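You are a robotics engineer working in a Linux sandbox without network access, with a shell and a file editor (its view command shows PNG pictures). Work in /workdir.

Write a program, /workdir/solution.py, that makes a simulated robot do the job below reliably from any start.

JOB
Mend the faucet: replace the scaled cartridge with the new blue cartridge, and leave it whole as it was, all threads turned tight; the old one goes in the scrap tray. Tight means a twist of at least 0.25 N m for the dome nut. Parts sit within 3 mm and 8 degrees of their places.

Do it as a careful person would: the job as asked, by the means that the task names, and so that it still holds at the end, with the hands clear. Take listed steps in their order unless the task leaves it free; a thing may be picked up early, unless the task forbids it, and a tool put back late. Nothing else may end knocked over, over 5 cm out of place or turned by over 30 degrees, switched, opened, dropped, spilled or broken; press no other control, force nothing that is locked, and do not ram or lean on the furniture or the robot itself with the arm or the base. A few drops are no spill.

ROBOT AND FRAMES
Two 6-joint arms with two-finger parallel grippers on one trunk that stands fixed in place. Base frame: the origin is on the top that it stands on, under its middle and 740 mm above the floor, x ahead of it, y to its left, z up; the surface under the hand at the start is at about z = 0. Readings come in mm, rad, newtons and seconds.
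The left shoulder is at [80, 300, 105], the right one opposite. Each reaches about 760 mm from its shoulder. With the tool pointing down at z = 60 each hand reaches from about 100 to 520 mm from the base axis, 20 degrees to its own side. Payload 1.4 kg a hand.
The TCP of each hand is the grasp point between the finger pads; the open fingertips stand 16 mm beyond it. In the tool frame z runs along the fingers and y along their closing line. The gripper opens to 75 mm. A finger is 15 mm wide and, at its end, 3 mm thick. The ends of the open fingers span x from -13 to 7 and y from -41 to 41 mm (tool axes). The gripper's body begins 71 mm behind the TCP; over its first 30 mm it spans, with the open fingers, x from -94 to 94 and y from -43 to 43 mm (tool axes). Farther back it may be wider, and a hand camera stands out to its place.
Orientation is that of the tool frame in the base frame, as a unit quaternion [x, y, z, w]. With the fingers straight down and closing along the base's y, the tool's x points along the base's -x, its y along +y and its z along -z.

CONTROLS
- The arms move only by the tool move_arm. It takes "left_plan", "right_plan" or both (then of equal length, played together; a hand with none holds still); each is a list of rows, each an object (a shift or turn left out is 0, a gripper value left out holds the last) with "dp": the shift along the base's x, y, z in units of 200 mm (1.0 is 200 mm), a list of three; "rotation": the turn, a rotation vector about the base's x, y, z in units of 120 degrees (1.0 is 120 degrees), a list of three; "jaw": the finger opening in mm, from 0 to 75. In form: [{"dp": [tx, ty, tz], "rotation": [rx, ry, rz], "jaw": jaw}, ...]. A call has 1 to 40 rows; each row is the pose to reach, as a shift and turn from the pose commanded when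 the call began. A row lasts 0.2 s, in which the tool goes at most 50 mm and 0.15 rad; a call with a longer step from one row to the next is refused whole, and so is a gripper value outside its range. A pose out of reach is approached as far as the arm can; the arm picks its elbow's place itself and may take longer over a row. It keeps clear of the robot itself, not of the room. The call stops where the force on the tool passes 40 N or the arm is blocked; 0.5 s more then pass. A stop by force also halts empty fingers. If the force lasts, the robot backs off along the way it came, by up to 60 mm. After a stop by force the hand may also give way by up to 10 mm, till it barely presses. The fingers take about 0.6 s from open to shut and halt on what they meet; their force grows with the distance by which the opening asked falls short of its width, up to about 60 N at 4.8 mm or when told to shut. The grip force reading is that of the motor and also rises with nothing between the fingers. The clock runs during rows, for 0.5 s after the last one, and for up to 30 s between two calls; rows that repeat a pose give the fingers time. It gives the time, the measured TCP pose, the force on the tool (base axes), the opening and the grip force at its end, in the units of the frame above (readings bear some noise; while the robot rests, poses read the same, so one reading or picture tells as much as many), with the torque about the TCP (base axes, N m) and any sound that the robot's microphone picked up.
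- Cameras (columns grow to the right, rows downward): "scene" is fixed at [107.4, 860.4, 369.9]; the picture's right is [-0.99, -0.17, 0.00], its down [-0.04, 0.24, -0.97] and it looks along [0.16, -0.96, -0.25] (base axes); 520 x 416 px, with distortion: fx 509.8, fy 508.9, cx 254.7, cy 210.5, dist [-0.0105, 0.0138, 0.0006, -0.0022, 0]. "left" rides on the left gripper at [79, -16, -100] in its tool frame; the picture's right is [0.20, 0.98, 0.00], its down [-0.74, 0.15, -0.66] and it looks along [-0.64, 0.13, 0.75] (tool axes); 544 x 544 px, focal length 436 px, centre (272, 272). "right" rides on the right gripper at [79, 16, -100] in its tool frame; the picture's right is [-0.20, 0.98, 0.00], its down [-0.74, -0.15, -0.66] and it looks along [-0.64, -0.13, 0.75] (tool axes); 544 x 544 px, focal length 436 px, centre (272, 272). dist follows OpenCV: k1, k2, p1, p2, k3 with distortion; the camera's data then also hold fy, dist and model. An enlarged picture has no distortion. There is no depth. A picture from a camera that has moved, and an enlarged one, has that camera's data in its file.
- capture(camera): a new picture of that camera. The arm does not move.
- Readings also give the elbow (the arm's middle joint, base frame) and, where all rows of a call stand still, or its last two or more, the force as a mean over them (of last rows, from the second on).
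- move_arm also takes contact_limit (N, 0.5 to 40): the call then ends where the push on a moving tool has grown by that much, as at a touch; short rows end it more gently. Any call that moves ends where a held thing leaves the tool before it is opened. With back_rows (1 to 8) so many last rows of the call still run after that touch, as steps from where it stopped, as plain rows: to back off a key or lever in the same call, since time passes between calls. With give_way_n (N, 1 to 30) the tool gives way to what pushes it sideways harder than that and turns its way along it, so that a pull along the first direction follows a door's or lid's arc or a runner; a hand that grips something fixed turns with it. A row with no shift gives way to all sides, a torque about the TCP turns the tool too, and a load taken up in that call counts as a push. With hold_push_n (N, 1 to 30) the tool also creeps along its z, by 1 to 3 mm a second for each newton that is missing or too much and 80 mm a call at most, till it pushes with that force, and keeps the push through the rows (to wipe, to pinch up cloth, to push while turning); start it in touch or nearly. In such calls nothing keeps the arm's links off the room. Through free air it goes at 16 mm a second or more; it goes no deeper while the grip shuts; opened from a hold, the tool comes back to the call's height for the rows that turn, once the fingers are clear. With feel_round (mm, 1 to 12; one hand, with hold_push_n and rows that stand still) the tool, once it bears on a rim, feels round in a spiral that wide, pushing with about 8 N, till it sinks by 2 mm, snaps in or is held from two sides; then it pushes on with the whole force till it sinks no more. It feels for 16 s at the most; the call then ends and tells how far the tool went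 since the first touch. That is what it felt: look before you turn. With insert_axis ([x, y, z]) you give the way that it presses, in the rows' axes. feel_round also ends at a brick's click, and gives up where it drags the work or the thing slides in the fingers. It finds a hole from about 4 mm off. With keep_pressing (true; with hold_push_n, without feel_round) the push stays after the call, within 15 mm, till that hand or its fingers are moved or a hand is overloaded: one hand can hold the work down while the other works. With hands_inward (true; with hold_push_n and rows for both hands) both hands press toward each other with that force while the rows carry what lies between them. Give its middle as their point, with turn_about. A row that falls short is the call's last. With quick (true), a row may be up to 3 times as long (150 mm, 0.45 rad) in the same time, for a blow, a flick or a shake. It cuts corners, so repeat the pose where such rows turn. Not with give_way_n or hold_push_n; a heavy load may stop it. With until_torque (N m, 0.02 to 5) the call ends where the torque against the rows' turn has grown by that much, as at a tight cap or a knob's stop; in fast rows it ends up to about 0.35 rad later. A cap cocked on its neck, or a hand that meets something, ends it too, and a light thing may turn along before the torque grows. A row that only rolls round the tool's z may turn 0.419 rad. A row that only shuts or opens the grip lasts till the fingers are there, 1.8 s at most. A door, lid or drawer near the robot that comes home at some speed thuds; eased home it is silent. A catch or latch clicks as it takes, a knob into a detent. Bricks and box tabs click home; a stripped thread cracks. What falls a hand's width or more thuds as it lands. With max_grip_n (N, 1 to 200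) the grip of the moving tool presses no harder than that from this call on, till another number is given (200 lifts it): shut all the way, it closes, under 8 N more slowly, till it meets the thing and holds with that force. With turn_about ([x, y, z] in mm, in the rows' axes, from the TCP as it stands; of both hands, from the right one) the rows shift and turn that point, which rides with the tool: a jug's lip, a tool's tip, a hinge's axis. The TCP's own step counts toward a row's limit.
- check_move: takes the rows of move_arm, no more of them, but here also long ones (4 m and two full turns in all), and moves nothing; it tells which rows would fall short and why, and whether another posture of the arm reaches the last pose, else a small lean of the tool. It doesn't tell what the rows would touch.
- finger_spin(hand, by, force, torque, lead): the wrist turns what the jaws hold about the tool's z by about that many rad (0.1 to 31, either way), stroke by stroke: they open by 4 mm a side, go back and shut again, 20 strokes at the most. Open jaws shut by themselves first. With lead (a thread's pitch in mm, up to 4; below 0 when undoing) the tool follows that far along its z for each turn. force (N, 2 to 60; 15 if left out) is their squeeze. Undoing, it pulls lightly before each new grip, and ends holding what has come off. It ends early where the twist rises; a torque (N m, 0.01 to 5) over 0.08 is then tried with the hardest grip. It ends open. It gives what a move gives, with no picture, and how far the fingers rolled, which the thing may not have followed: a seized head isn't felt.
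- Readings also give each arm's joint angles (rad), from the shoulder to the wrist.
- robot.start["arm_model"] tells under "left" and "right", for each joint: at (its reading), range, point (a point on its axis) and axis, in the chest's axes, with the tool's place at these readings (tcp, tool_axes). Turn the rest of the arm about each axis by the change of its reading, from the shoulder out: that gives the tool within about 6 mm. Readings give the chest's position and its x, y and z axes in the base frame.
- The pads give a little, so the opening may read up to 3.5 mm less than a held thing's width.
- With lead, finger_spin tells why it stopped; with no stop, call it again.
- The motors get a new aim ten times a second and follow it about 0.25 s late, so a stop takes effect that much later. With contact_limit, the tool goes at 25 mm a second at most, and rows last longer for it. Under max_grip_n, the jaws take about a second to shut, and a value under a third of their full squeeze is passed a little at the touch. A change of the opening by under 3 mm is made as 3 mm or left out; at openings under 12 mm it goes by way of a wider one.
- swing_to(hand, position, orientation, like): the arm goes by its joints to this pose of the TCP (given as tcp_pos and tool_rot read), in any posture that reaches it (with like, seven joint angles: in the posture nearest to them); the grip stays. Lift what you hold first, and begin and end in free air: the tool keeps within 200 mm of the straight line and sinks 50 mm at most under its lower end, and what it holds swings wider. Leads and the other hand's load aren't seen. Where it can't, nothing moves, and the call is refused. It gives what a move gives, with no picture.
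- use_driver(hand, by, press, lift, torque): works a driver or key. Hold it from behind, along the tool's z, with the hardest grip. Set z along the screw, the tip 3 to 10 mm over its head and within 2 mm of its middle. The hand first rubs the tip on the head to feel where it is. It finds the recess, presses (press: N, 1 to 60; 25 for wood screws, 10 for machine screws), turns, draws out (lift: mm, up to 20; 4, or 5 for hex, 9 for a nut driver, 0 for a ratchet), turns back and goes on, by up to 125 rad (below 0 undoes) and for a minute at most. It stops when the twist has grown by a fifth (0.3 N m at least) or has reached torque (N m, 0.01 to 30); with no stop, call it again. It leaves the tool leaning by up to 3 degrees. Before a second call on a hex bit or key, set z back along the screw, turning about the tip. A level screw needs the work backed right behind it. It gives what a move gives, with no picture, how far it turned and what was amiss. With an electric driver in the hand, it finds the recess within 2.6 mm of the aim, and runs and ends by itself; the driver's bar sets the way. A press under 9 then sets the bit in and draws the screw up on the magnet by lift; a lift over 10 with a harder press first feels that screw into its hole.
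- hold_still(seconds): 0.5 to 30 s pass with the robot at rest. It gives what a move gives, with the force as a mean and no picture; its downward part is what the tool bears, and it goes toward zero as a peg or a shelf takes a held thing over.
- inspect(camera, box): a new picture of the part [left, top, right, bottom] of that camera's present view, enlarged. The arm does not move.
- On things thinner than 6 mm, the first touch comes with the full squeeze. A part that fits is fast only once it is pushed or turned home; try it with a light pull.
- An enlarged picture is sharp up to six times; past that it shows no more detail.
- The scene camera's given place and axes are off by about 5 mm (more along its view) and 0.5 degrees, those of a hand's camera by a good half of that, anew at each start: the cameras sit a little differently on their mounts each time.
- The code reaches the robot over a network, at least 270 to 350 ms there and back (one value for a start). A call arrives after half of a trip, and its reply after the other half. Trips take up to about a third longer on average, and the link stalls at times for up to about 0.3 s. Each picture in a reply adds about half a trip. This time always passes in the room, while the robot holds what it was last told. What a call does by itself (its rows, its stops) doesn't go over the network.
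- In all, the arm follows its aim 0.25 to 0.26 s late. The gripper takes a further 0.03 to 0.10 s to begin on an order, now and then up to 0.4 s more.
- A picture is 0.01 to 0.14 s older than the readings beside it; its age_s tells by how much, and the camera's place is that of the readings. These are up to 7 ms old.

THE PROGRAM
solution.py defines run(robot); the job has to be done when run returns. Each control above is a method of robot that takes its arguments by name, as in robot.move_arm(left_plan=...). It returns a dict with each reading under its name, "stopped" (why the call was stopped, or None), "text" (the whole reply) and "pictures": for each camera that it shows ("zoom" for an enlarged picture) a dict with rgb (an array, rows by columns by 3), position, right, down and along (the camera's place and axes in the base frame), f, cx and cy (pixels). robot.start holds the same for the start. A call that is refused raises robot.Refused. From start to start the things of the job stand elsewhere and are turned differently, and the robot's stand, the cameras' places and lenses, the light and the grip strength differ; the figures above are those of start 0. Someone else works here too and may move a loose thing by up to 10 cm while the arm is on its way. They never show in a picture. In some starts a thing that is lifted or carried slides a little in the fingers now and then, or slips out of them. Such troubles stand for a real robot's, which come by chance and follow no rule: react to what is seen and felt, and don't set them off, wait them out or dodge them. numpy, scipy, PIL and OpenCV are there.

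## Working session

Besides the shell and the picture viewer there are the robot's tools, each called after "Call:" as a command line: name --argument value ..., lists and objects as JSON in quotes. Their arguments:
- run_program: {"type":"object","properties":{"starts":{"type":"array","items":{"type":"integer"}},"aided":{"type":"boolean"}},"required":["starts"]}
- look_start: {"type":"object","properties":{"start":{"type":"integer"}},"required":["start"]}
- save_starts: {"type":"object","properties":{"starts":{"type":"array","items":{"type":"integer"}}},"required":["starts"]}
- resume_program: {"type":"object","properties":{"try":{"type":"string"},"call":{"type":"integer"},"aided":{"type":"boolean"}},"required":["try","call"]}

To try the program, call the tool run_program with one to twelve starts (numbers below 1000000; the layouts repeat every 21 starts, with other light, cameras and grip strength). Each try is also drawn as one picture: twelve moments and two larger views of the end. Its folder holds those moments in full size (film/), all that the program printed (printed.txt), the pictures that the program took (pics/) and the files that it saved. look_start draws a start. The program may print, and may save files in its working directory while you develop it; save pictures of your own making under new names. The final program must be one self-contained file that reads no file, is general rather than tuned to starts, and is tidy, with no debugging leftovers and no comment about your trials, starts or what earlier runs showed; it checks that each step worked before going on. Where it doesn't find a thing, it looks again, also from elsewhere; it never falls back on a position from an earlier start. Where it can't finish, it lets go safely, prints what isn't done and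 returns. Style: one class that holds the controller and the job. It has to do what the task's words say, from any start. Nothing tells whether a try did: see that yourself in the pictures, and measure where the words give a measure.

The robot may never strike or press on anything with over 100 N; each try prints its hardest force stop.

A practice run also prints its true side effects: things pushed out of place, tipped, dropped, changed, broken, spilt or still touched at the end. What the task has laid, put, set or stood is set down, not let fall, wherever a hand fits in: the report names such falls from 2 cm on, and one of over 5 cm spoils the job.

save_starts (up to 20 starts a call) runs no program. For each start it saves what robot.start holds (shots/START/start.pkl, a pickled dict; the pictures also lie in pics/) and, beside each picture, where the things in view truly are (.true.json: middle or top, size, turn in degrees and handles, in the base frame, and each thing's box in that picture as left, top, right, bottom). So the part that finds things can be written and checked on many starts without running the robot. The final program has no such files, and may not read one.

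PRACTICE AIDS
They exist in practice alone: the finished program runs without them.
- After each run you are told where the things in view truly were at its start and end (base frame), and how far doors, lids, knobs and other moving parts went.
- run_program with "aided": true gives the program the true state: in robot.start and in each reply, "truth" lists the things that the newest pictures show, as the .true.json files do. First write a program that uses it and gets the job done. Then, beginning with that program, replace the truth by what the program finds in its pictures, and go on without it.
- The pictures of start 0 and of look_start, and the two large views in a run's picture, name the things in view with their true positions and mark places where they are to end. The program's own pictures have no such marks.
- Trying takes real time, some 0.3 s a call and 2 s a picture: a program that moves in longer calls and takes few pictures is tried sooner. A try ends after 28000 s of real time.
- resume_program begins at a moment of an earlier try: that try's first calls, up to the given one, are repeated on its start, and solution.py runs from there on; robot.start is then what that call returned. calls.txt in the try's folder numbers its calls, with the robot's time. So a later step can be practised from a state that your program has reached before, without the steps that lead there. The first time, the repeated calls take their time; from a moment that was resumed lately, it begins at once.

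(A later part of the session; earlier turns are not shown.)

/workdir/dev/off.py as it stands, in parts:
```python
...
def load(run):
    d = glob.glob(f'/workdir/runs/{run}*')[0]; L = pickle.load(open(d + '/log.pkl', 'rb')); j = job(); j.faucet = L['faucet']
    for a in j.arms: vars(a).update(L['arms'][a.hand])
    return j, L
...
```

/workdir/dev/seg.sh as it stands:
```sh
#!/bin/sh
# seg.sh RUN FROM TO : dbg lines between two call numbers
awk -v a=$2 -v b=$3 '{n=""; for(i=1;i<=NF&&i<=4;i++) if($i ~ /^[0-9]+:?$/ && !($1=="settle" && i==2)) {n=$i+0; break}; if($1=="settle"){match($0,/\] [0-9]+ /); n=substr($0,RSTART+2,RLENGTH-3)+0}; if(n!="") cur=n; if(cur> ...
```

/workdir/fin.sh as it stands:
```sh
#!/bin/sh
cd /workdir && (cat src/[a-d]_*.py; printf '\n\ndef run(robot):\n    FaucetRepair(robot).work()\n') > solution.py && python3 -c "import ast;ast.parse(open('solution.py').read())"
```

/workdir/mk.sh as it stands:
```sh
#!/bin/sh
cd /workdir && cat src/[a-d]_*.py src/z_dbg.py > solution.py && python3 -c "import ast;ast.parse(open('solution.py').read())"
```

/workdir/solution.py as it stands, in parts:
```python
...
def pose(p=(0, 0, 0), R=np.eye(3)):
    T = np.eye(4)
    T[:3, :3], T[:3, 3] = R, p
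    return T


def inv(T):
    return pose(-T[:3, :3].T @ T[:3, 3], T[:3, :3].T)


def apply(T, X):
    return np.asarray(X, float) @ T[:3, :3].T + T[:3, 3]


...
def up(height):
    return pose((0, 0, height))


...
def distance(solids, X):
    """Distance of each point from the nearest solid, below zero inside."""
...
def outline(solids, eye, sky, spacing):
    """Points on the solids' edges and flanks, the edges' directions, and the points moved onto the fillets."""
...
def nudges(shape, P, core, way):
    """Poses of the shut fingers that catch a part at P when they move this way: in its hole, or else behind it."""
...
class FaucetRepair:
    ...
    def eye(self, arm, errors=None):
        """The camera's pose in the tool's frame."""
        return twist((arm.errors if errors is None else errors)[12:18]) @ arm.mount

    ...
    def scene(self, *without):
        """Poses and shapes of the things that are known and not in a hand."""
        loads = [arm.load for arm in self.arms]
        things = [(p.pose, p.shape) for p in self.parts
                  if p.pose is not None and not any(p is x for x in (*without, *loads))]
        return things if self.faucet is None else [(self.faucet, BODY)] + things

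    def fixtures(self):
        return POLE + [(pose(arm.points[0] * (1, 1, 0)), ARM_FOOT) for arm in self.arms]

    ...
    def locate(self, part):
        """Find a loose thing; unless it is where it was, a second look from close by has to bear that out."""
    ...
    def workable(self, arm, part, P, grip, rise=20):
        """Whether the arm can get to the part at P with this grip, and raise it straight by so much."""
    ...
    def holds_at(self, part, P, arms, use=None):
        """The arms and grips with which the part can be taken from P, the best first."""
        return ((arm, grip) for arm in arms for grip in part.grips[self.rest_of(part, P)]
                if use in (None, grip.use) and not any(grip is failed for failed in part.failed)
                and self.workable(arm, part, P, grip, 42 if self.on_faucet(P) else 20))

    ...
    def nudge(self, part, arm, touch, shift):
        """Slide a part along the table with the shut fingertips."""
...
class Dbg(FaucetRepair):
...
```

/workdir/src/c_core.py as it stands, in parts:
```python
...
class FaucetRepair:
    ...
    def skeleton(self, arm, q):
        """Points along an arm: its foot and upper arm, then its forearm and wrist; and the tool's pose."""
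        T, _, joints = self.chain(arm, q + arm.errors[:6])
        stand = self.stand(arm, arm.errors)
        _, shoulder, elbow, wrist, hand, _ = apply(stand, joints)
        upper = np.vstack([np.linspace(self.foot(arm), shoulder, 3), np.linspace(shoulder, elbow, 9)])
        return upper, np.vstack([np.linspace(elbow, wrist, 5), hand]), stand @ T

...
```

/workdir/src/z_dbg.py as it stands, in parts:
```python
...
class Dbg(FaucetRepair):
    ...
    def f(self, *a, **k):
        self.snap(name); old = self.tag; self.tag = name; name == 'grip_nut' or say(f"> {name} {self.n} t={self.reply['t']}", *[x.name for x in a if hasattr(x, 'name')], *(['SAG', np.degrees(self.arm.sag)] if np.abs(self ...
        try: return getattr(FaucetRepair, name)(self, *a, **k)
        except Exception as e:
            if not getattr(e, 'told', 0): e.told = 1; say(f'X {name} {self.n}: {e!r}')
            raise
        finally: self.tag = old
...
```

Call:
run_program --starts '[119,127,122]' --aided true

```text
start 119: the program ran to its end; ended at 944 s after 309 calls; force stops 0; side effects: none; picture: runs/063_start119/film.png
truly, at the start (base frame, mm): blue cartridge middle [272.0, 202.0, 33.0], turned -168.0 degrees; dome nut middle [315.0, 100.0, 108.0], turned -90.0 degrees; lever handle middle [282.0, 100.0, 138.0], turned -90.0 degrees; scrap top [187.0, -179.0, 4.0], turned -70.0 degrees; scrap tray middle [187.0, -179.0, 15.0], turned -70.0 degrees; leaflet middle [634.0, 138.0, 133.0], turned -108.0 degrees; pen pot middle [710.0, -450.0, 49.0], turned -90.0 degrees; tool box lid middle [699.0, 590.0, 167.0], turned to -0.0 degrees (shut 0.0, open 105.0); tool box middle [700.0, 590.0, 62.0], turned -90.0 degrees
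truly, at the end (base frame, mm): blue cartridge middle [179.0, 74.0, 17.0], turned -113.0 degrees; dome nut middle [369.0, 395.0, 13.0], turned -22.0 degrees; lever handle middle [415.0, 248.0, 14.0], turned -53.0 degrees; scaled cartridge middle [313.0, 100.0, 111.0], turned -93.0 degrees; scrap top [187.0, -179.0, 4.0], turned -70.0 degrees; scrap tray middle [187.0, -179.0, 15.0], turned -70.0 degrees
truly, parts that move: tool box lid turns from 0 (shut) to 105 (open) degrees: -0 at the start, -0 to -0 on the way, -0 at the end
lev rest 0 handle 0 pitch 5 way(tool) [ 1. -0. -0.] along 17 side 4 (-92.0, 0) (-65.0, 0)
lev rest 0 handle 0 pitch 25 way(tool) [ 0.7 -0.6  0.3] along 20 side 0 (-65.0, 0) (-93.0, 0)
lev rest 0 handle 1 pitch 40 way(tool) [ 0. -1.  0.] along 36 side 14 (-93.0, 0) (-53.0, 0)
new rest 1 handle 0 pitch 5 way(tool) [ 1.  0. -0.] along 37 side 8 (49.0, 90) (54.0, 90)
new rest 1 handle 0 pitch 25 way(tool) [0. 1. 0.] along 55 side 10 (54.0, 90) (-103.0, 90)
new rest 1 handle 0 pitch 40 way(tool) [ 0.7  0.5 -0.5] along 41 side 8 (-103.0, 90) (-113.0, 90)
Setback: the dome nut slipped out of the fingers.
dom rest 0 handle 0 pitch 5 way(tool) [0.  1.  0.1] along 36 side -1 (-25.0, 0) (-20.0, 0)
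dom rest 0 handle 0 pitch 40 way(tool) [-1.  0. -0.] along 41 side -4 (-20.0, 0) (-22.0, 0)
END 309 943.7

start 127: the program ran to its end; ended at 736 s after 242 calls; force stops 0; side effects: none; picture: runs/063_start127/film.png
truly, at the start (base frame, mm): blue cartridge middle [240.0, 328.0, 33.0], turned 4.0 degrees; dome nut middle [315.0, 150.0, 108.0], turned -90.0 degrees; lever handle middle [282.0, 150.0, 138.0], turned -90.0 degrees; scrap top [297.0, -172.0, 4.0], turned -91.0 degrees; scrap tray middle [297.0, -172.0, 15.0], turned -91.0 degrees; leaflet middle [527.0, 140.0, 133.0], turned -105.0 degrees; pen pot middle [710.0, -400.0, 49.0], turned -90.0 degrees
truly, at the end (base frame, mm): blue cartridge middle [240.0, 328.0, 33.0], turned 4.0 degrees; dome nut middle [217.0, -36.0, 13.0], turned 158.0 degrees; lever handle middle [388.0, 486.0, 14.0], turned -76.0 degrees; scaled cartridge middle [314.0, 150.0, 111.0], turned -90.0 degrees; scrap tray middle [297.0, -172.0, 15.0], turned -91.0 degrees
truly, parts that move: tool box lid turns from 0 (shut) to 105 (open) degrees: -0 at the start, -0 to -0 on the way, -0 at the end
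lev rest 0 handle 0 pitch 5 way(tool) [ 0. -1.  0.] along 37 side -3 (-59.0, 0) (-63.0, 0)
Setback: the arm is held up: it leans on something.
lev rest 0 handle 1 pitch 25 way(tool) [ 0.7 -0.6 -0.3] along 32 side 11 (-63.0, 0) (-45.0, 0)
lev rest 0 handle 1 pitch 40 way(tool) [ 0.   0.8 -0.6] along 29 side -10 (-45.0, 0) (-76.0, 0)
dom rest 0 handle 0 pitch 5 way(tool) [-0.7  0.7  0.1] along 37 side -3 (157.0, 0) (163.0, 0)
dom rest 0 handle 0 pitch 40 way(tool) [-0.7 -0.5 -0.5] along 39 side -1 (163.0, 0) (158.0, 0)
END 242 736.2

start 122: the program ran to its end; ended at 781 s after 256 calls; force stops 0; side effects: none; picture: runs/063_start122/film.png
truly, at the start (base frame, mm): blue cartridge middle [222.0, 249.0, 33.0], turned 128.0 degrees; dome nut middle [315.0, 150.0, 108.0], turned -90.0 degrees; lever handle middle [282.0, 150.0, 138.0], turned -90.0 degrees; scrap tray middle [324.0, -155.0, 15.0], turned -55.0 degrees; leaflet middle [650.0, 169.0, 133.0], turned -88.0 degrees; pen pot middle [710.0, -400.0, 49.0], turned -90.0 degrees
truly, at the end (base frame, mm): blue cartridge middle [249.0, 317.0, 33.0], turned 124.0 degrees; dome nut middle [141.0, 15.0, 13.0], turned 149.0 degrees; lever handle middle [359.0, 325.0, 14.0], turned -77.0 degrees; scaled cartridge middle [314.0, 150.0, 111.0], turned -90.0 degrees
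truly, parts that move: tool box lid turns from 0 (shut) to 105 (open) degrees: -0 at the start, -0 to -0 on the way, -0 at the end
lev rest 0 handle 1 pitch 5 way(tool) [-0. -1.  0.] along 32 side 2 (-74.0, 0) (-41.0, 0)
lev rest 0 handle 0 pitch 25 way(tool) [-0.6 -0.7  0.3] along 31 side -9 (-41.0, 0) (-46.0, 0)
lev rest 0 handle 0 pitch 40 way(tool) [-0.  -0.8  0.6] along 26 side -1 (-46.0, 0) (-77.0, 0)
new rest 0 handle 1 pitch 5 way(tool) [ 0.7  0.7 -0.1] along 48 side -5 (128.0, 0) (123.0, 0)
new rest 0 handle 1 pitch 25 way(tool) [-0.   0.9 -0.4] along 75 side -8 (123.0, 0) (126.0, 0)
new rest 0 handle 0 pitch 40 way(tool) [ 1.  0. -0.] along 41 side -1 (126.0, 0) (124.0, 0)
dom rest 0 handle 0 pitch 5 way(tool) [-0. -1.  0.] along 31 side 2 (161.0, 0) (155.0, 0)
dom rest 0 handle 0 pitch 40 way(tool) [ 0.7 -0.5  0.5] along 26 side -1 (155.0, 0) (149.0, 0)
END 256 781.3
```

```bash
cd /workdir && grep -B6 -A3 "^X" runs/063_start127/dbg.txt | sed -E 's/lag5.*//; s/ +/ /g' | cut -c1-220 | head -30; ./mk.sh
```

```text
> nudge 92 t=214.6 lever
 there 94 lever True 0 0.00 m1.00 err [-5.1 1.1 -0.5] yaw 1 tilt 0/0
 there 96 lever True 128 0.91 m0.02 err [-2.3 4.6 -0.5] yaw 0 tilt 0/0
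 ! 97 ['the left forearm leant on something, up to 11 N'] [(0.0, 46.1), (0.0, 46.3)]
 ! 98 ['the left forearm leant on something, up to 9 N'] [(0.0, 46.1), (0.0, 46.3)]
 ! 99 ['the left forearm leant on something, up to 10 N'] [(0.0, 45.8), (0.0, 45.7)]
X nudge 99: Setback('the arm is held up: it leans on something')
> recover 99 t=237.6
 ! 100 ['the left forearm leant on something, up to 9 N'] [(69.8, 0.0), (0.0, 45.4)]
 ! 101 ['the left forearm leant on something, up to 9 N'] [(69.8, 0.1), (0.0, 45.7)]
```

Call:
run_program --starts '[129,114]' --aided true

```text
start 129: the program ran to its end; ended at 1024 s after 365 calls; force stops 0; side effects: none; picture: runs/064_start129/film.png
truly, at the start (base frame, mm): blue cartridge middle [443.0, 210.0, 33.0], turned 93.0 degrees; dome nut middle [315.0, 100.0, 108.0], turned -90.0 degrees; lever handle middle [282.0, 100.0, 138.0], turned -90.0 degrees; scrap top [248.0, -200.0, 4.0], turned -76.0 degrees; scrap tray middle [248.0, -200.0, 15.0], turned -76.0 degrees; leaflet middle [600.0, -29.0, 133.0], turned -85.0 degrees; pen pot middle [710.0, -450.0, 49.0], turned -90.0 degrees; tool box lid middle [699.0, 590.0, 167.0], turned to -0.0 degrees (shut 0.0, open 105.0); tool box middle [700.0, 590.0, 62.0], turned -90.0 degrees
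truly, at the end (base frame, mm): dome nut middle [315.0, 100.0, 108.0], turned -11.0 degrees; lever handle middle [282.0, 100.0, 138.0], turned -90.0 degrees; scaled cartridge middle [244.0, -202.0, 37.0], turned -156.0 degrees; scrap top [248.0, -200.0, 4.0], turned -76.0 degrees; scrap tray middle [248.0, -200.0, 15.0], turned -76.0 degrees
truly, parts that move: tool box lid turns from 0 (shut) to 105 (open) degrees: -0 at the start, -0 to -0 on the way, -0 at the end
Setback: the dome nut slipped out of the fingers.
Setback: the new cartridge is not where it was.
Setback: the dome nut slipped out of the fingers.
The faucet is mended.
END 365 1024.1

start 114: the program ran to its end; ended at 1273 s after 450 calls; force stops 0; side effects: none; picture: runs/064_start114/film.png
truly, at the start (base frame, mm): blue cartridge middle [-2.0, 88.0, 33.0], turned -154.0 degrees; dome nut middle [215.0, -50.0, 108.0], turned -90.0 degrees; lever handle middle [182.0, -50.0, 138.0], turned -90.0 degrees; scrap tray middle [217.0, -230.0, 15.0], turned -70.0 degrees; leaflet middle [466.0, -174.0, 133.0], turned -89.0 degrees; tool box lid middle [599.0, 440.0, 167.0], turned to -0.0 degrees (shut 0.0, open 105.0); tool box middle [600.0, 440.0, 62.0], turned -90.0 degrees
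truly, at the end (base frame, mm): blue cartridge middle [214.0, -50.0, 111.0], turned -89.0 degrees; dome nut middle [215.0, -50.0, 108.0], turned -95.0 degrees; lever handle middle [182.0, -50.0, 138.0], turned -90.0 degrees; scaled cartridge middle [214.0, -230.0, 37.0], turned -97.0 degrees; scrap top [217.0, -230.0, 4.0], turned -70.0 degrees; scrap tray middle [217.0, -230.0, 15.0], turned -70.0 degrees
truly, parts that move: tool box lid turns from 0 (shut) to 105 (open) degrees: -0 at the start, -0 to -0 on the way, -0 at the end
Setback: the new cartridge is not where it was.
Setback: there is no free way for the arm.
Setback: the arm is held up: out of reach.
Setback: the arm is held up: out of reach.
The faucet is mended.
END 450 1272.7
```

```bash
cd /workdir && ls runs/063_start127/film; cd dev && python3 - <<'EOF'
from off import *
j, L = load('063_start127')
for v in L['views']:
    if 90 < v['n'] < 104:
        arm = j.arms[0]; u, f, T = j.skeleton(arm, v['q'])
        print(v['n'], np.degrees(v['q']), 'tcp', T[:3,3], 'z', np.round(T[:3,2]*100), 'elbow', u[-1], 'wrist', f[4], 'hand', f[5])
print(np.degrees(arm.limits.T))
EOF
cd ..; grep -c . runs/064_*/dbg.txt; grep "^> nudge\|^X" runs/064_*/dbg.txt | cut -c1-150; grep -l "leant on" runs/05[4-9]*/dbg.txt runs/06*/dbg.txt
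```

```text
00_0s.png
01_24s.png
02_61s.png
03_94s.png
04_124s.png
05_161s.png
06_205s.png
07_278s.png
08_357s.png
09_455s.png
10_582s.png
11_736s.png
92 [-33.7   7.6  91.4  60.   91.1  45.6] tcp [391.1 462.7 139.6] z [ 19.  12. -97.] elbow [142.5 337.3 361.3] wrist [351.9 476.7 380.3] hand [397.8 507.2 317.2]
94 [-18.4  46.1  43.7  72.2 116.    5.1] tcp [505.8 510.2 109.5] z [  2.  44. -90.] elbow [296.6 372.4 282.1] wrist [529.5 449.4 340.8] hand [578.6 465.9 274.9]
96 [-18.7  45.8  56.6  71.8 116.    5. ] tcp [464.3 498.7  61.7] z [-16.  38. -91.] elbow [295.3 373.1 283.2] wrist [534.3 453.6 287.1] hand [569.1 465.5 211.8]
103 [-33.9   8.1  86.5  66.3  91.  105.1] tcp [424.9 473.2 166.7] z [ 17.  10. -98.] elbow [144.2 338.6 361. ] wrist [351.4 477.1 399.5] hand [395.6 506.7 334.7]
[[-145.7  -85.7    4.3  -85.7    4.3 -115.7]
 [ 170.7  115.7  172.7   85.7  175.7  115.7]]
runs/064_start114/dbg.txt:276
runs/064_start129/dbg.txt:224
runs/064_start114/dbg.txt:X pick_up 164: Setback('the new cartridge is not where it was')
runs/064_start114/dbg.txt:X pick_up 213: Blocked('there is no free way for the arm')
runs/064_start114/dbg.txt:X pick_up 234: Setback('the arm is held up: out of reach')
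runs/064_start114/dbg.txt:X pick_up 254: Setback('the arm is held up: out of reach')
runs/064_start129/dbg.txt:X unscrew 90: Setback('the dome nut slipped out of the fingers')
runs/064_start129/dbg.txt:X pick_up 191: Setback('the new cartridge is not where it was')
runs/064_start129/dbg.txt:X pick_up 239: Setback('the dome nut slipped out of the fingers')
runs/063_start127/dbg.txt
```

```bash
cd /workdir && python3 - <<'EOF'
import cv2, numpy as np, glob
a = cv2.imread('runs/063_start127/film/06_205s.png'); m = cv2.imread('runs/063_start127/map.png')
fs = sorted(glob.glob('runs/063_start127/pics/*.png'))
import pickle
L = pickle.load(open('runs/063_start127/log.pkl', 'rb'))
v = [cv2.imdecode(x['rgb'], 1)[..., ::-1] for x in L['views'] if x['n'] in (94,)]
h = 420
ims = [cv2.resize(x, (int(x.shape[1] * h / x.shape[0]), h), interpolation=cv2.INTER_AREA if x.shape[0] > h else cv2.INTER_NEAREST) for x in [a, m] + v]
cv2.imwrite('/tmp/p.png', np.hstack(ims))
EOF
dev/seg.sh 064_start114 160 300 170 | grep -v "^ go\|sight" | head -70
```

```text
 spot 160 new cartridge True [(228, 0.96, 0, 0.07, 1000), (227, 0.96, 0, 0.07, 992)] (([ 4.4, 93.8, 0. ]), 0, 'err [-1.1 1.9 0. ] yaw 5 tilt 0/0')
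> relay 160 t=464.2 new cartridge
 grip 162 r new cartridge rest 0 shift w34.5 o56.5 slant 22 to 111 at [ 4.4 93.8 0. ]
> pick_up 162 t=473.7 new cartridge
 there 164 new cartridge False 0 0.00 m0.36 err [ 31.9 -58.2 0. ] yaw 4 tilt 0/0
X pick_up 164: Setback('the new cartridge is not where it was')
> recover 164 t=481.0
 spot 168 new cartridge False [(240, 0.99, 0, 0.05, 1300), (240, 0.98, 0, 0.04, 1309)] 
 spot 170 new cartridge False [(238, 0.99, 0, 0.04, 1358), (238, 0.98, 0, 0.04, 1351)] 
 spot 172 new cartridge False [(238, 0.98, 0, 0.05, 947), (234, 0.98, 0, 0.05, 967)] 
 spot 174 new cartridge False [(234, 0.97, 0, 0.05, 768), (234, 0.96, 0, 0.06, 758)] 
 spot 176 new cartridge False [(236, 0.98, 0, 0.04, 1218), (232, 0.98, 0, 0.04, 1201)] 
 spot 178 new cartridge False [(119, 0.96, 0, 0.07, 1679), (111, 0.96, 0, 0.07, 1661)] 
 spot 181 new cartridge False [(230, 0.98, 0, 0.05, 843), (228, 0.96, 0, 0.06, 822)] 
 spot 183 new cartridge False [(236, 0.98, 0, 0.05, 676), (225, 0.92, 0, 0.05, 667)] 
 spot 185 new cartridge False [(0, 0.0, 0, 0.21, -223)] 
 spot 187 new cartridge False [(24, 0.21, 0, 0.29, -785)] 
 spot 189 new cartridge False [(228, 0.97, 0, 0.06, 685), (225, 0.97, 0, 0.06, 665)] 
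 spot 203 new cartridge True [(242, 0.97, 0, 0.1, 1358), (242, 0.97, 0, 0.1, 1329)] (([-29.4, 152.1, 0. ]), 0, 'err [-2.2 -0.1 0. ] yaw -0 tilt 0/0')
 spot 205 new cartridge True [(247, 0.97, 0, 0.05, 2398), (247, 0.97, 0, 0.05, 2400)] (([-29.8, 152.6, 0. ]), 0, 'err [-2.6 0.5 0. ] yaw -0 tilt 0/0')
> insert_new 205 t=622.1
 spot 209 new cartridge False [(236, 0.97, 0, 0.04, 1197), (236, 0.97, 0, 0.04, 1206)] 
 spot 211 new cartridge True [(225, 0.95, 0, 0.07, 866), (224, 0.95, 0, 0.06, 861)] (([-30. , 154.6, 0. ]), 0, 'err [-2.8 2.5 0. ] yaw 9 tilt 0/0')
> relay 211 t=653.2 new cartridge
 grip 213 r new cartridge rest 0 turn w34.5 o56.5 slant 45 to 69 at [-30. 154.6 0. ]
> pick_up 213 t=662.2 new cartridge
X pick_up 213: Blocked('there is no free way for the arm')
> recover 213 t=662.2
 spot 217 new cartridge False [(237, 0.98, 0, 0.04, 1215), (237, 0.98, 0, 0.04, 1205)] 
 spot 219 new cartridge True [(223, 0.91, 0, 0.07, 860), (220, 0.94, 0, 0.07, 888)] (([-29.9, 154.6, 0. ]), 0, 'err [-2.7 2.5 0. ] yaw 17 tilt 0/0')
> insert_new 219 t=679.1
 spot 221 new cartridge False [(238, 0.98, 0, 0.04, 1223), (237, 0.98, 0, 0.04, 1221)] 
 spot 223 new cartridge True [(221, 0.95, 0, 0.07, 857), (220, 0.97, 0, 0.07, 853)] (([-29.7, 154.7, 0. ]), 0, 'err [-2.5 2.5 0. ] yaw 18 tilt 0/0')
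> relay 223 t=694.1 new cartridge
 grip 225 r new cartridge rest 0 fit w8.5 o40 slant 18 to 32 at [-29.7 154.7 0. ]
> pick_up 225 t=704.9 new cartridge
 ! 226 ['right hand out of reach, approached as far as the arm can: row 33 (row 33: the arm would meet the other arm; short by 22.0 mm and '] [(0.0, 46.6), (40.0, 0.0)]
 there 229 new cartridge True 189 0.97 m0.08 err [-3.4 0.4 0. ] yaw -1 tilt 0/0
 there 231 new cartridge True 212 0.91 m0.09 err [-4.9 2.5 0. ] yaw -2 tilt 0/0
 ! 232 ["right hand out of reach, approached as far as the arm can: row 2 (row 2: the arm would meet the robot's body; short by 5.0 mm and "] [(0.0, 46.0), (40.0, 0.0)]
 ! 233 ["right hand out of reach, approached as far as the arm can: row 1 (row 1: the arm would meet the robot's body; short by 24.0 mm and"] [(0.0, 45.9), (40.0, 0.0)]
 ! 234 ["right hand out of reach, approached as far as the arm can: row 1 (row 1: the arm would meet the robot's body; short by 27.0 mm and"] [(0.0, 45.7), (40.0, 0.0)]
X pick_up 234: Setback('the arm is held up: out of reach')
> recover 234 t=723.1
 spot 239 new cartridge False [(239, 0.98, 0, 0.04, 1200), (237, 0.98, 0, 0.04, 1198)] 
 spot 241 new cartridge True [(225, 0.95, 0, 0.07, 842), (224, 0.97, 0, 0.07, 880)] (([-30.3, 154.6, 0. ]), 0, 'err [-3.1 2.5 0. ] yaw 19 tilt 0/0')
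> insert_new 241 t=739.3
 spot 243 new cartridge False [(239, 0.98, 0, 0.04, 1215), (238, 0.98, 0, 0.05, 1223)] 
 spot 245 new cartridge True [(221, 0.92, 0, 0.07, 857), (220, 0.95, 0, 0.07, 865)] (([-30. , 154.7, 0. ]), 0, 'err [-2.8 2.5 0. ] yaw 17 tilt 0/0')
> relay 245 t=753.5 new cartridge
 grip 247 r new cartridge rest 0 fit w8.5 o40 slant 26 to 32 at [-30. 154.7 0. ]
> pick_up 247 t=763.8 new cartridge
 there 249 new cartridge True 117 0.96 m0.07 err [-5.4 1.5 0. ] yaw 0 tilt 0/0
 ! 250 ["right hand out of reach, approached as far as the arm can: row 8 (row 8: the arm would meet the robot's body; short by 3.0 mm and "] [(0.0, 46.3), (40.0, 0.0)]
 there 251 new cartridge True 224 0.92 m0.08 err [-5.4 3.7 0. ] yaw -2 tilt 0/0
 ! 252 ["right hand out of reach, approached as far as the arm can: row 1 (row 1: the arm would meet the robot's body; short by 18.0 mm and"] [(0.0, 46.0), (40.0, 0.0)]
 ! 253 ["right hand out of reach, approached as far as the arm can: row 1 (row 1: the arm would meet the robot's body; short by 34.0 mm and"] [(0.0, 46.0), (40.0, 0.1)]
 ! 254 ["right hand out of reach, approached as far as the arm can: row 1 (row 1: the arm would meet the robot's body; short by 20.0 mm and"] [(0.0, 45.6), (40.0, 0.0)]
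X pick_up 254: Setback('the arm is held up: out of reach')
> recover 254 t=779.7
 spot 259 new cartridge False [(238, 0.98, 0, 0.04, 1197), (231, 0.96, 0, 0.05, 1203)] 
 spot 261 new cartridge True [(222, 0.94, 0, 0.06, 855), (219, 0.92, 0, 0.07, 850)] (([-30.1, 154.3, 0. ]), 0, 'err [-2.9 2.1 0. ] yaw 15 tilt 0/0')
> insert_new 261 t=797.5
 spot 263 new cartridge False [(239, 0.98, 0, 0.04, 1160), (236, 0.98, 0, 0.04, 1200)] 
 spot 265 new cartridge True [(223, 0.94, 0, 0.06, 850), (220, 0.94, 0, 0.06, 845)] (([-30.4, 154.7, 0. ]), 0, 'err [-3.2 2.6 0. ] yaw 19 tilt 0/0')
> relay 265 t=812.3 new cartridge
 grip 267 r new cartridge rest 0 fit w8.5 o40 slant 34 to 33 at [-30.4 154.7 0. ]
> pick_up 267 t=822.5 new cartridge
 there 269 new cartridge True 91 0.81 m0.06 err [-5.7 2.6 0. ] yaw 20 tilt 0/0
 there 271 new cartridge True 212 0.90 m0.04 err [-4.7 3.6 0. ] yaw 21 tilt 0/0
```

View /tmp/p.png

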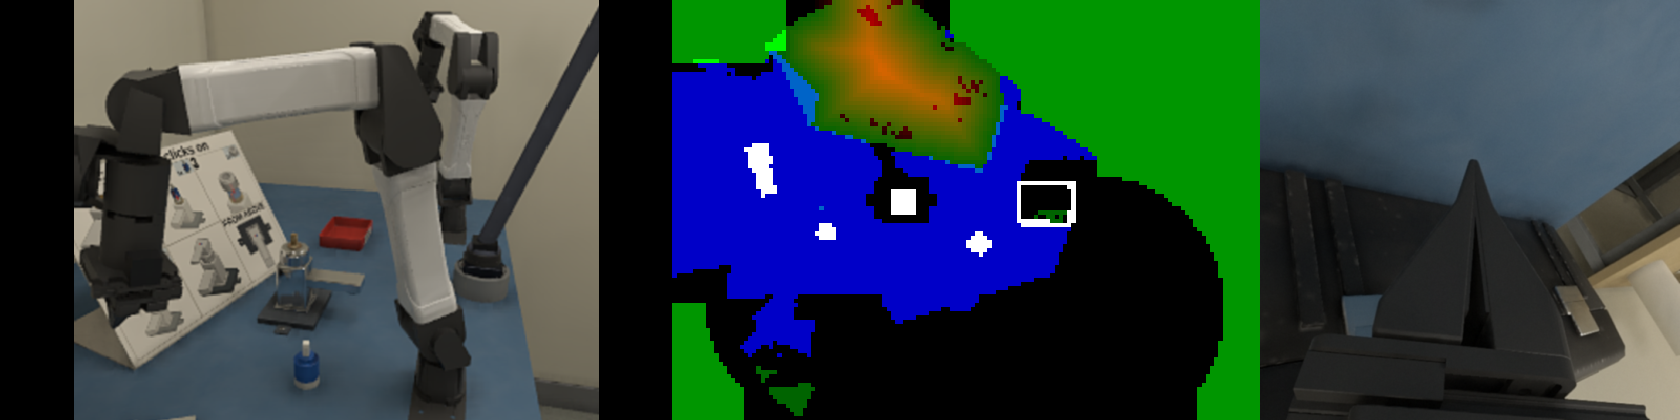

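```bash
cd /workdir && cat > dev/t_tight.py <<'EOF'

def shove_in(j, p, targets):
    for _ in range(5):
        j.locate(p); p.failed = []
        if not any(j.holds_at(p, p.pose, j.arms)):
            print('tight', p.name, (inv(j.faucet) @ p.pose)[:2, 3].round()); return
        plan = None
        for t in sorted(targets, key=lambda t: np.linalg.norm(apply(j.faucet, (*t, 0)) - p.pose[:3, 3])):
            s = (apply(j.faucet, (*t, 0)) - p.pose[:3, 3]) * (1, 1, 0); n = np.linalg.norm(s); way = s / n; s = way * min(n, 90)
            X = apply(up(3) @ p.pose, outline(p.shape, np.array([0, 0, 1000]), np.eye(3)[2], 8)[0])
            if min(distance(S, apply(inv(T), X + x)).min() for T, S in j.scene(p) + j.fixtures() for x in np.linspace(0, s, 10)) < 1: continue
            plan = next(((a, g, s) for h in p.handles[:1] for g in nudges(p.shape, p.pose, h.core, way) for a in j.arms if all(j.workable(a, p, pose(x) @ p.pose, g) for x in np.linspace(0, s + 15 * way, 4))), None)
            if plan: break
        if plan is None: break
        j.nudge(p, *plan)
    print('not tight', p.name, (inv(j.faucet) @ p.pose)[:2, 3].round())
def refit_nut(j):
    if not hasattr(j, 'did_nut'):
        j.did_nut = 1; shove_in(j, j.nut, [(-88, -42), (-88, 42)])
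    return _refit_nut(j)
def refit_lever(j):
    if not hasattr(j, 'did_lever'):
        j.did_lever = 1; shove_in(j, j.lever, [(-85, -50), (-85, 50), (-80, 60), (-80, -60), (20, 95), (20, -95)])
    return _refit_lever(j)
_refit_nut, _refit_lever = Dbg.refit_nut, Dbg.refit_lever
Dbg.refit_nut, Dbg.refit_lever = refit_nut, refit_lever
EOF
./mk.sh && cat dev/t_tight.py >> solution.py
```

```text
(no output)
```

Call:
run_program --starts '[129,122,130,128]' --aided true

```text
start 129: the program ran to its end; ended at 1231 s after 458 calls; force stops 0; side effects: none; picture: runs/065_start129/film.png
truly, at the start (base frame, mm): blue cartridge middle [443.0, 210.0, 33.0], turned 93.0 degrees; dome nut middle [315.0, 100.0, 108.0], turned -90.0 degrees; lever handle middle [282.0, 100.0, 138.0], turned -90.0 degrees; scrap top [248.0, -200.0, 4.0], turned -76.0 degrees; scrap tray middle [248.0, -200.0, 15.0], turned -76.0 degrees; leaflet middle [600.0, -29.0, 133.0], turned -85.0 degrees; pen pot middle [710.0, -450.0, 49.0], turned -90.0 degrees; tool box lid middle [699.0, 590.0, 167.0], turned to -0.0 degrees (shut 0.0, open 105.0); tool box middle [700.0, 590.0, 62.0], turned -90.0 degrees
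truly, at the end (base frame, mm): dome nut middle [315.0, 100.0, 108.0], turned -102.0 degrees; lever handle middle [282.0, 100.0, 138.0], turned -90.0 degrees; scaled cartridge middle [243.0, -202.0, 37.0], turned -156.0 degrees; scrap top [248.0, -201.0, 4.0], turned -76.0 degrees; scrap tray middle [248.0, -201.0, 15.0], turned -76.0 degrees
truly, parts that move: tool box lid turns from 0 (shut) to 105 (open) degrees: -0 at the start, -0 to -0 on the way, -0 at the end
Setback: the lever slipped out of the fingers.
Setback: the dome nut slipped out of the fingers.
not tight dome nut [-46. 232.]
not tight lever [-31.  95.]
Setback: the lever does not click on.
The faucet is mended.
END 458 1230.6

start 122: the program ran to its end; ended at 1374 s after 487 calls; force stops 0; side effects: none; picture: runs/065_start122/film.png
truly, at the start (base frame, mm): blue cartridge middle [222.0, 249.0, 33.0], turned 128.0 degrees; dome nut middle [315.0, 150.0, 108.0], turned -90.0 degrees; lever handle middle [282.0, 150.0, 138.0], turned -90.0 degrees; scrap tray middle [324.0, -155.0, 15.0], turned -55.0 degrees; leaflet middle [650.0, 169.0, 133.0], turned -88.0 degrees; pen pot middle [710.0, -400.0, 49.0], turned -90.0 degrees
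truly, at the end (base frame, mm): dome nut middle [315.0, 150.0, 108.0], turned -64.0 degrees; lever handle middle [282.0, 150.0, 138.0], turned -90.0 degrees; scaled cartridge middle [319.0, -152.0, 37.0], turned -150.0 degrees
truly, parts that move: tool box lid turns from 0 (shut) to 105 (open) degrees: -0 at the start, -0 to -0 on the way, -0 at the end
Setback: the hand does not get to its place.
not tight lever [-64.  79.]
The faucet is mended.
END 487 1373.8

start 130: the program ran to its end; ended at 1031 s after 395 calls; force stops 0; side effects: none; picture: runs/065_start130/film.png
truly, at the start (base frame, mm): blue cartridge middle [130.0, 23.0, 33.0], turned 11.0 degrees; dome nut middle [315.0, -100.0, 108.0], turned -90.0 degrees; lever handle middle [282.0, -100.0, 138.0], turned -90.0 degrees; scrap tray middle [200.0, -418.0, 15.0], turned -110.0 degrees; leaflet middle [572.0, -84.0, 133.0], turned -80.0 degrees; tool box lid middle [699.0, 390.0, 167.0], turned to -0.0 degrees (shut 0.0, open 105.0); tool box middle [700.0, 390.0, 62.0], turned -90.0 degrees
truly, at the end (base frame, mm): blue cartridge middle [314.0, -100.0, 111.0], turned -91.0 degrees; dome nut middle [315.0, -100.0, 108.0], turned -118.0 degrees; lever handle middle [282.0, -100.0, 138.0], turned -90.0 degrees; scaled cartridge middle [199.0, -414.0, 37.0], turned -162.0 degrees; scrap tray middle [200.0, -418.0, 15.0], turned -110.0 degrees
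truly, parts that move: tool box lid turns from 0 (shut) to 105 (open) degrees: -0 at the start, -0 to -0 on the way, -0 at the end
tight dome nut [-79.  40.]
not tight lever [ -48. -131.]
Setback: the lever slipped out of the fingers.
The faucet is mended.
END 395 1031.2

start 128: the program ran to its end; ended at 1021 s after 387 calls; force stops 0; side effects: none; picture: runs/065_start128/film.png
truly, at the start (base frame, mm): blue cartridge middle [254.0, 134.0, 33.0], turned 118.0 degrees; dome nut middle [265.0, -50.0, 108.0], turned -90.0 degrees; lever handle middle [232.0, -50.0, 138.0], turned -90.0 degrees; scrap top [345.0, -207.0, 4.0], turned -114.0 degrees; scrap tray middle [345.0, -207.0, 15.0], turned -114.0 degrees; leaflet middle [573.0, -73.0, 133.0], turned -94.0 degrees; tool box lid middle [649.0, 440.0, 167.0], turned to -0.0 degrees (shut 0.0, open 105.0); tool box middle [650.0, 440.0, 62.0], turned -90.0 degrees
truly, at the end (base frame, mm): blue cartridge middle [263.0, -51.0, 111.0], turned -88.0 degrees; dome nut middle [265.0, -50.0, 108.0], turned -105.0 degrees; lever handle middle [232.0, -50.0, 138.0], turned -90.0 degrees; scaled cartridge middle [342.0, -209.0, 37.0], turned -72.0 degrees; scrap top [345.0, -207.0, 4.0], turned -114.0 degrees; scrap tray middle [345.0, -207.0, 15.0], turned -114.0 degrees
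truly, parts that move: tool box lid turns from 0 (shut) to 105 (open) degrees: -0 at the start, -0 to -0 on the way, -0 at the end
not tight dome nut [ -33. -228.]
not tight lever [-80. -58.]
The faucet is mended.
END 387 1020.8
```

```bash
cd /workdir && for s in 130 122; do echo == $s; grep -n "^> nudge\|^> way_out\|^> refit\|^X\|^   !\|spot.*dome nut True\|^  grip\|^> start_thread" runs/065_start$s/dbg.txt | sed -n '/refit_nut/,/start_thread/p' | sed -E 's/\[\([0-9]+, .*\)\] \(\(array//; s/ +/ /g' | cut -c1-150 | head -32; done; echo; grep -B14 "^X.*click" runs/065_start129/dbg.txt | sed -E 's/lag5.*//; s/ +/ /g' | cut -c1-200
```

```text
== 130
92:> refit_nut 177 t=429.7
95: spot 179 dome nut True [(133, 0.65, 0, 0.04, 154), (31, 0.27, 1, 0.07, 16)] (array([239. , -53.4, 0. ]), 0, 'err [-1.3 2.6 0. ] yaw 102 tilt 0/0')
96: spot 181 dome nut True [(106, 0.58, 0, 0.04, 499), (97, 0.53, 0, 0.03, 531)] (array([239.5, -54.4, 0. ]), 0, 'err [-0.8 1.6 0. ] yaw 102 tilt 0/0'
98:> way_out 181 t=443.3 dome nut
99:> nudge 181 t=443.3 dome nut
105: spot 191 dome nut True [(133, 0.74, 0, 0.09, 499), (132, 0.74, 0, 0.08, 488)] (array([210.3, -35.7, 0. ]), 0, 'err [ 1. -0.7 0. ] yaw 104 tilt 0/
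106: spot 193 dome nut True [(157, 0.8, 0, 0.02, 1031), (154, 0.8, 0, 0.01, 1040)] (array([209.5, -33.9, 0. ]), 0, 'err [0.2 1. 0. ] yaw 105 tilt 0/0'
107: grip 193 r dome nut rest 0 fit w48.5 o70 slant 0 to 30 at [209.5 -33.9 0. ]
113:> start_thread 201 t=502.5
== 122
132:> refit_nut 287 t=746.5
135: spot 290 dome nut True [(179, 0.89, 0, 0.04, 152), (0, 0.0, 0, 0.1, 85)] (array([209.1, 115.8, 0. ]), 0, 'err [-1.9 0.7 0. ] yaw 69 tilt 0/0')
137: spot 294 dome nut True [(111, 0.63, 0, 0.04, 621), (109, 0.63, 0, 0.03, 629)] (array([209.4, 116.5, 0. ]), 0, 'err [-1.5 1.4 0. ] yaw 69 tilt 0/0
148: spot 317 dome nut True [(148, 0.87, 0, 0.02, 558), (147, 0.88, 0, 0.03, 576)] (array([209.3, 117.1, 0. ]), 0, 'err [-1.7 1.9 0. ] yaw 69 tilt 0/0
149: spot 319 dome nut True [(113, 0.65, 0, 0.04, 255), (26, 0.43, 1, 0.11, 16)] (array([208.8, 116.6, 0. ]), 0, 'err [-2.1 1.5 0. ] yaw 69 tilt 0/0')
150: grip 319 l dome nut rest 0 fit w48.5 o70 slant 0 to -60 at [208.8 116.6 0. ]
156:> start_thread 331 t=925.3

 go 358 l load [ -1.5 1. 142.5] yaw 1 tilt 1.2 F [ 2.5 -0.1 4.3] tz -0.01 w 43.6 g 56.7 | true [ -3. 0.4 139.5] yaw -1 tilt 13 
 go 359 l load [ -2.7 1.6 149.5] yaw 1 tilt 0.4 F [-2.3 1.4 -4. ] tz -0.01 w 43.6 g 57.1 | true [ -4. 1.4 146.5] yaw -1 tilt 12 
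 settle 0 [-0.3 0.3 1.2] 361 l load [ -1.1 -1.2 148.7] yaw 1 tilt 0.2 F [ 1.8 -0.5 0.2] tz 0.03 w 43.6 g 56.7 | true [ -3. -2.6 146.5] yaw -1 tilt 12
 go 362 l load [ -1. 1.1 142.4] yaw 1 tilt 1.1 F [2.6 0.7 5.5] tz -0.02 w 43.6 g 56.5 | true [ -3. 0.4 139.5] yaw -1 tilt 12 
 go 363 l load [ -1.3 0.4 148.3] yaw 1 tilt 0.4 F [-1.8 2.1 -3.7] tz -0.04 w 43.6 g 56.6 | true [ -2. -0.6 145.5] yaw -1 tilt 12 
 gauge 367 lever True [(60, 0.5), (57, 0.45), (57, 0.58)] [-1.7 0.8 3.3 -0. -1.8 -0.3] err [2.9 0.9 0.2] yaw 1 tilt 1/12
 sight 367 l True 153 0.88 [-1.2 -0.2 0.3 -0.1 -0.3 -0. ]
 settle 6 [ 0.4 0.8 -2.1] 381 l load [ 3.8 0.8 145.4] yaw 1 tilt 0.2 F [ 1.9 -1.3 -0.1] tz 0.00 w 43.6 g 56.4 | true [ 1. -0.6 146.5] yaw -1 tilt 11
 go 382 l load [ 2.6 2.1 133.9] yaw 1 tilt 0.6 F [ 2.9 -0.6 -0.8] tz -0.01 w 43.6 g 56.3 | true [ -0. 1.4 135.5] yaw -1 tilt 11 
 go 383 l load [ 3. 2.7 125. ] yaw 2 tilt 0.1 F [ 2.4 -2.1 7.5] tz 0.06 w 43.6 g 57.0 | true [ -1. 0.4 127.5] yaw -1 tilt 12 {'push': 8} 
 go 384 l load [ 3.6 3.5 123.7] yaw 2 tilt 0.3 F [ 0.5 -1.1 12.1] tz 0.07 w 43.6 g 56.6 | true [ -1. 0.4 126.5] yaw -1 tilt 12 {'push': 18} 
 go 385 l load [ 3.6 3.9 122.6] yaw 2 tilt 0.5 F [ 1.7 -0.1 16.4] tz 0.13 w 43.6 g 56.4 | true [ -1. 0.4 126.5] yaw -1 tilt 12 {'push': 25} 
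 go 386 l load [ 2.9 3.9 120.7] yaw 2 tilt 0.7 F [ 0.8 -1. 22.2] tz 0.08 w 43.6 g 56.5 | true [ -0. 0.4 125.5] yaw -1 tilt 11 {'push': 32} 
 go 387 l load [ 1.8 4.2 116.4] yaw 2 tilt 1.6 F [ 0.8 -0.8 26.5] tz 0.08 w 43.6 g 56.3 | true [ -1. 1. 124.5] yaw 0 tilt 11 {'push': 40} 
X refit_lever 387: Setback('the lever does not click on')
```

```bash
cd /workdir && ./fin.sh && wc solution.py && awk 'length>120' solution.py | wc -l && grep -n -i "truth\|open(\|pickle\|debug" solution.py; diff dev/final_v2.py solution.py; cp solution.py dev/final_v3.py
```

```text
 1845 12024 94692 solution.py
1
218c218
< # A grip's use is to 'fit', to 'turn' or only to 'shift' a part; its rest is the way that the part lies for it.
---
> # A grip's use is to 'fit', 'turn', 'shift' or 'nudge' a part; its rest is the way that the part lies for it.
251a252,257
> def hand_is_clear(shape, T, width):
>     """Whether a hand at T, with so much between its fingers, meets nothing of a part."""
>     edges = np.vstack([FINGER_SIDES + (0, side * (width / 2 + 4), 0) for side in (-1, 1)])
>     return apply(inv(T), corners(shape))[:, 2].min() > -66 and distance(shape, apply(T, edges)).min() > 0
> 
> 
263,264c269
<         edges = np.vstack([FINGER_SIDES + (0, side * (width / 2 + 4), 0) for side in (-1, 1)])
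<         if width and apply(inv(T), corners(shape))[:, 2].min() > -66 and distance(shape, apply(T, edges)).min() > 0:
---
>         if width and hand_is_clear(shape, T, width):
267a273,284
> def nudges(shape, P, core, way):
>     """Poses of the shut fingers that catch a part at P when they move this way: in its hole, or else behind it."""
>     hollow = shape[0].bore and abs(P[2, 2]) > 0.9
>     core = apply(P, core)
>     line = np.r_[core[:2], 20 if core[2] > 10 else 6] - np.outer(np.arange(120), way)
>     tip = line[0 if hollow else np.argmax(distance(shape, apply(inv(P), line)) > 11)]
>     for pitch, yaw, roll in product((5, 25, 40), range(0, 360, 45), (0, 90, -90, 180)):
>         T = inv(P) @ pointing(tip, heading(way) + yaw, pitch) @ spin('z', roll) @ up(-12)
>         if hollow or hand_is_clear(shape, T, 0):
>             yield Grip(T, 0, 0, 'nudge')
> 
> 
551a569
> SLACK = 15                                             # how far a nudged part stays behind the fingertips
1014,1017c1032,1035
<         def part(name, shape, tones, areas, rests, grips=(), balls=(), weight=0, seat=None):
<             return SimpleNamespace(name=name, shape=shape, tones=tones, areas=areas, rests=rests, grips=grips,
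<                                    balls=np.array(balls, float), weight=weight, seat=seat, seated=False, lost=False,
<                                    pose=None, held=None, grip=None, failed=[])
---
>         def part(name, shape, tones, areas, rests, handles=(), grips=(), balls=(), weight=0, seat=None):
>             return SimpleNamespace(name=name, shape=shape, tones=tones, areas=areas, rests=rests, handles=handles,
>                                    grips=grips, balls=np.array(balls, float), weight=weight, seat=seat, seated=False,
>                                    lost=False, pose=None, held=None, grip=None, failed=[])
1023c1041
<             return part(name, shape, tones, areas, rests, [fitting + grips[0]] + grips[1:], balls, weight, seat)
---
>             return part(name, shape, tones, areas, rests, handles, [fitting + grips[0]] + grips[1:], balls, weight, seat)
1362,1363c1380,1381
<     def pick_up(self, arm, part, grip):
<         """Take a loose part, watching on the way down that it is still where it was."""
---
>     def reach_for(self, arm, part, grip):
>         """Bring the hand to a loose part, watching on the way down that it is still where it was."""
1371a1390,1392
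> 
>     def pick_up(self, arm, part, grip):
>         self.reach_for(arm, part, grip)
1386a1408,1434
>     def way_out(self, part):
>         """An arm, a nudge and a free shift by which a part in a tight spot gets to where it can be taken."""
>         arms, P, things = (self.arm, self.helper), part.pose, self.scene(part) + self.fixtures()
>         X = apply(up(3) @ P, outline(part.shape, np.array([0, 0, 1000]), np.eye(3)[2], 8)[0])
> 
>         def room(shift):
>             return min(distance(S, apply(inv(T), X + shift)).min() for T, S in things)
>         for length in () if self.on_faucet(P) else (35, 60, 100):
>             for shift in sorted((spin('z', yaw)[:3, 0] * length for yaw in TURNS), key=room, reverse=True):
>                 free = min(map(room, np.linspace(0, shift, 11))) > min(room(0), 3) - 1
>                 if free and any(self.holds_at(part, pose(shift) @ P, arms)):
>                     way, path = shift / length, np.linspace(0, shift + SLACK * shift / length, 4)
>                     touches = [touch for handle in part.handles for touch in nudges(part.shape, P, handle.core, way)]
>                     for touch, arm in product(touches, arms):
>                         if all(self.workable(arm, part, pose(x) @ P, touch) for x in path):
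>                             return arm, touch, shift
>         raise Failure(f'the {part.name} lies where no hand can take it')
> 
>     def nudge(self, part, arm, touch, shift):
>         """Slide a part along the table with the shut fingertips."""
>         self.reach_for(arm, part, touch)
>         part.pose, part.lost = pose(shift) @ part.pose, True
>         end = pose(SLACK * shift / np.linalg.norm(shift)) @ part.pose @ touch.pose
>         self.line(arm, end, step=3, free=False, contact_limit=20)
>         for station in approach(self.tool(arm))[1::-1]:
>             self.line(arm, station)
> 
1407c1455
<         raise Failure(f'the {part.name} lies where no hand can take it')
---
>         return self.nudge(part, *self.way_out(part))
```

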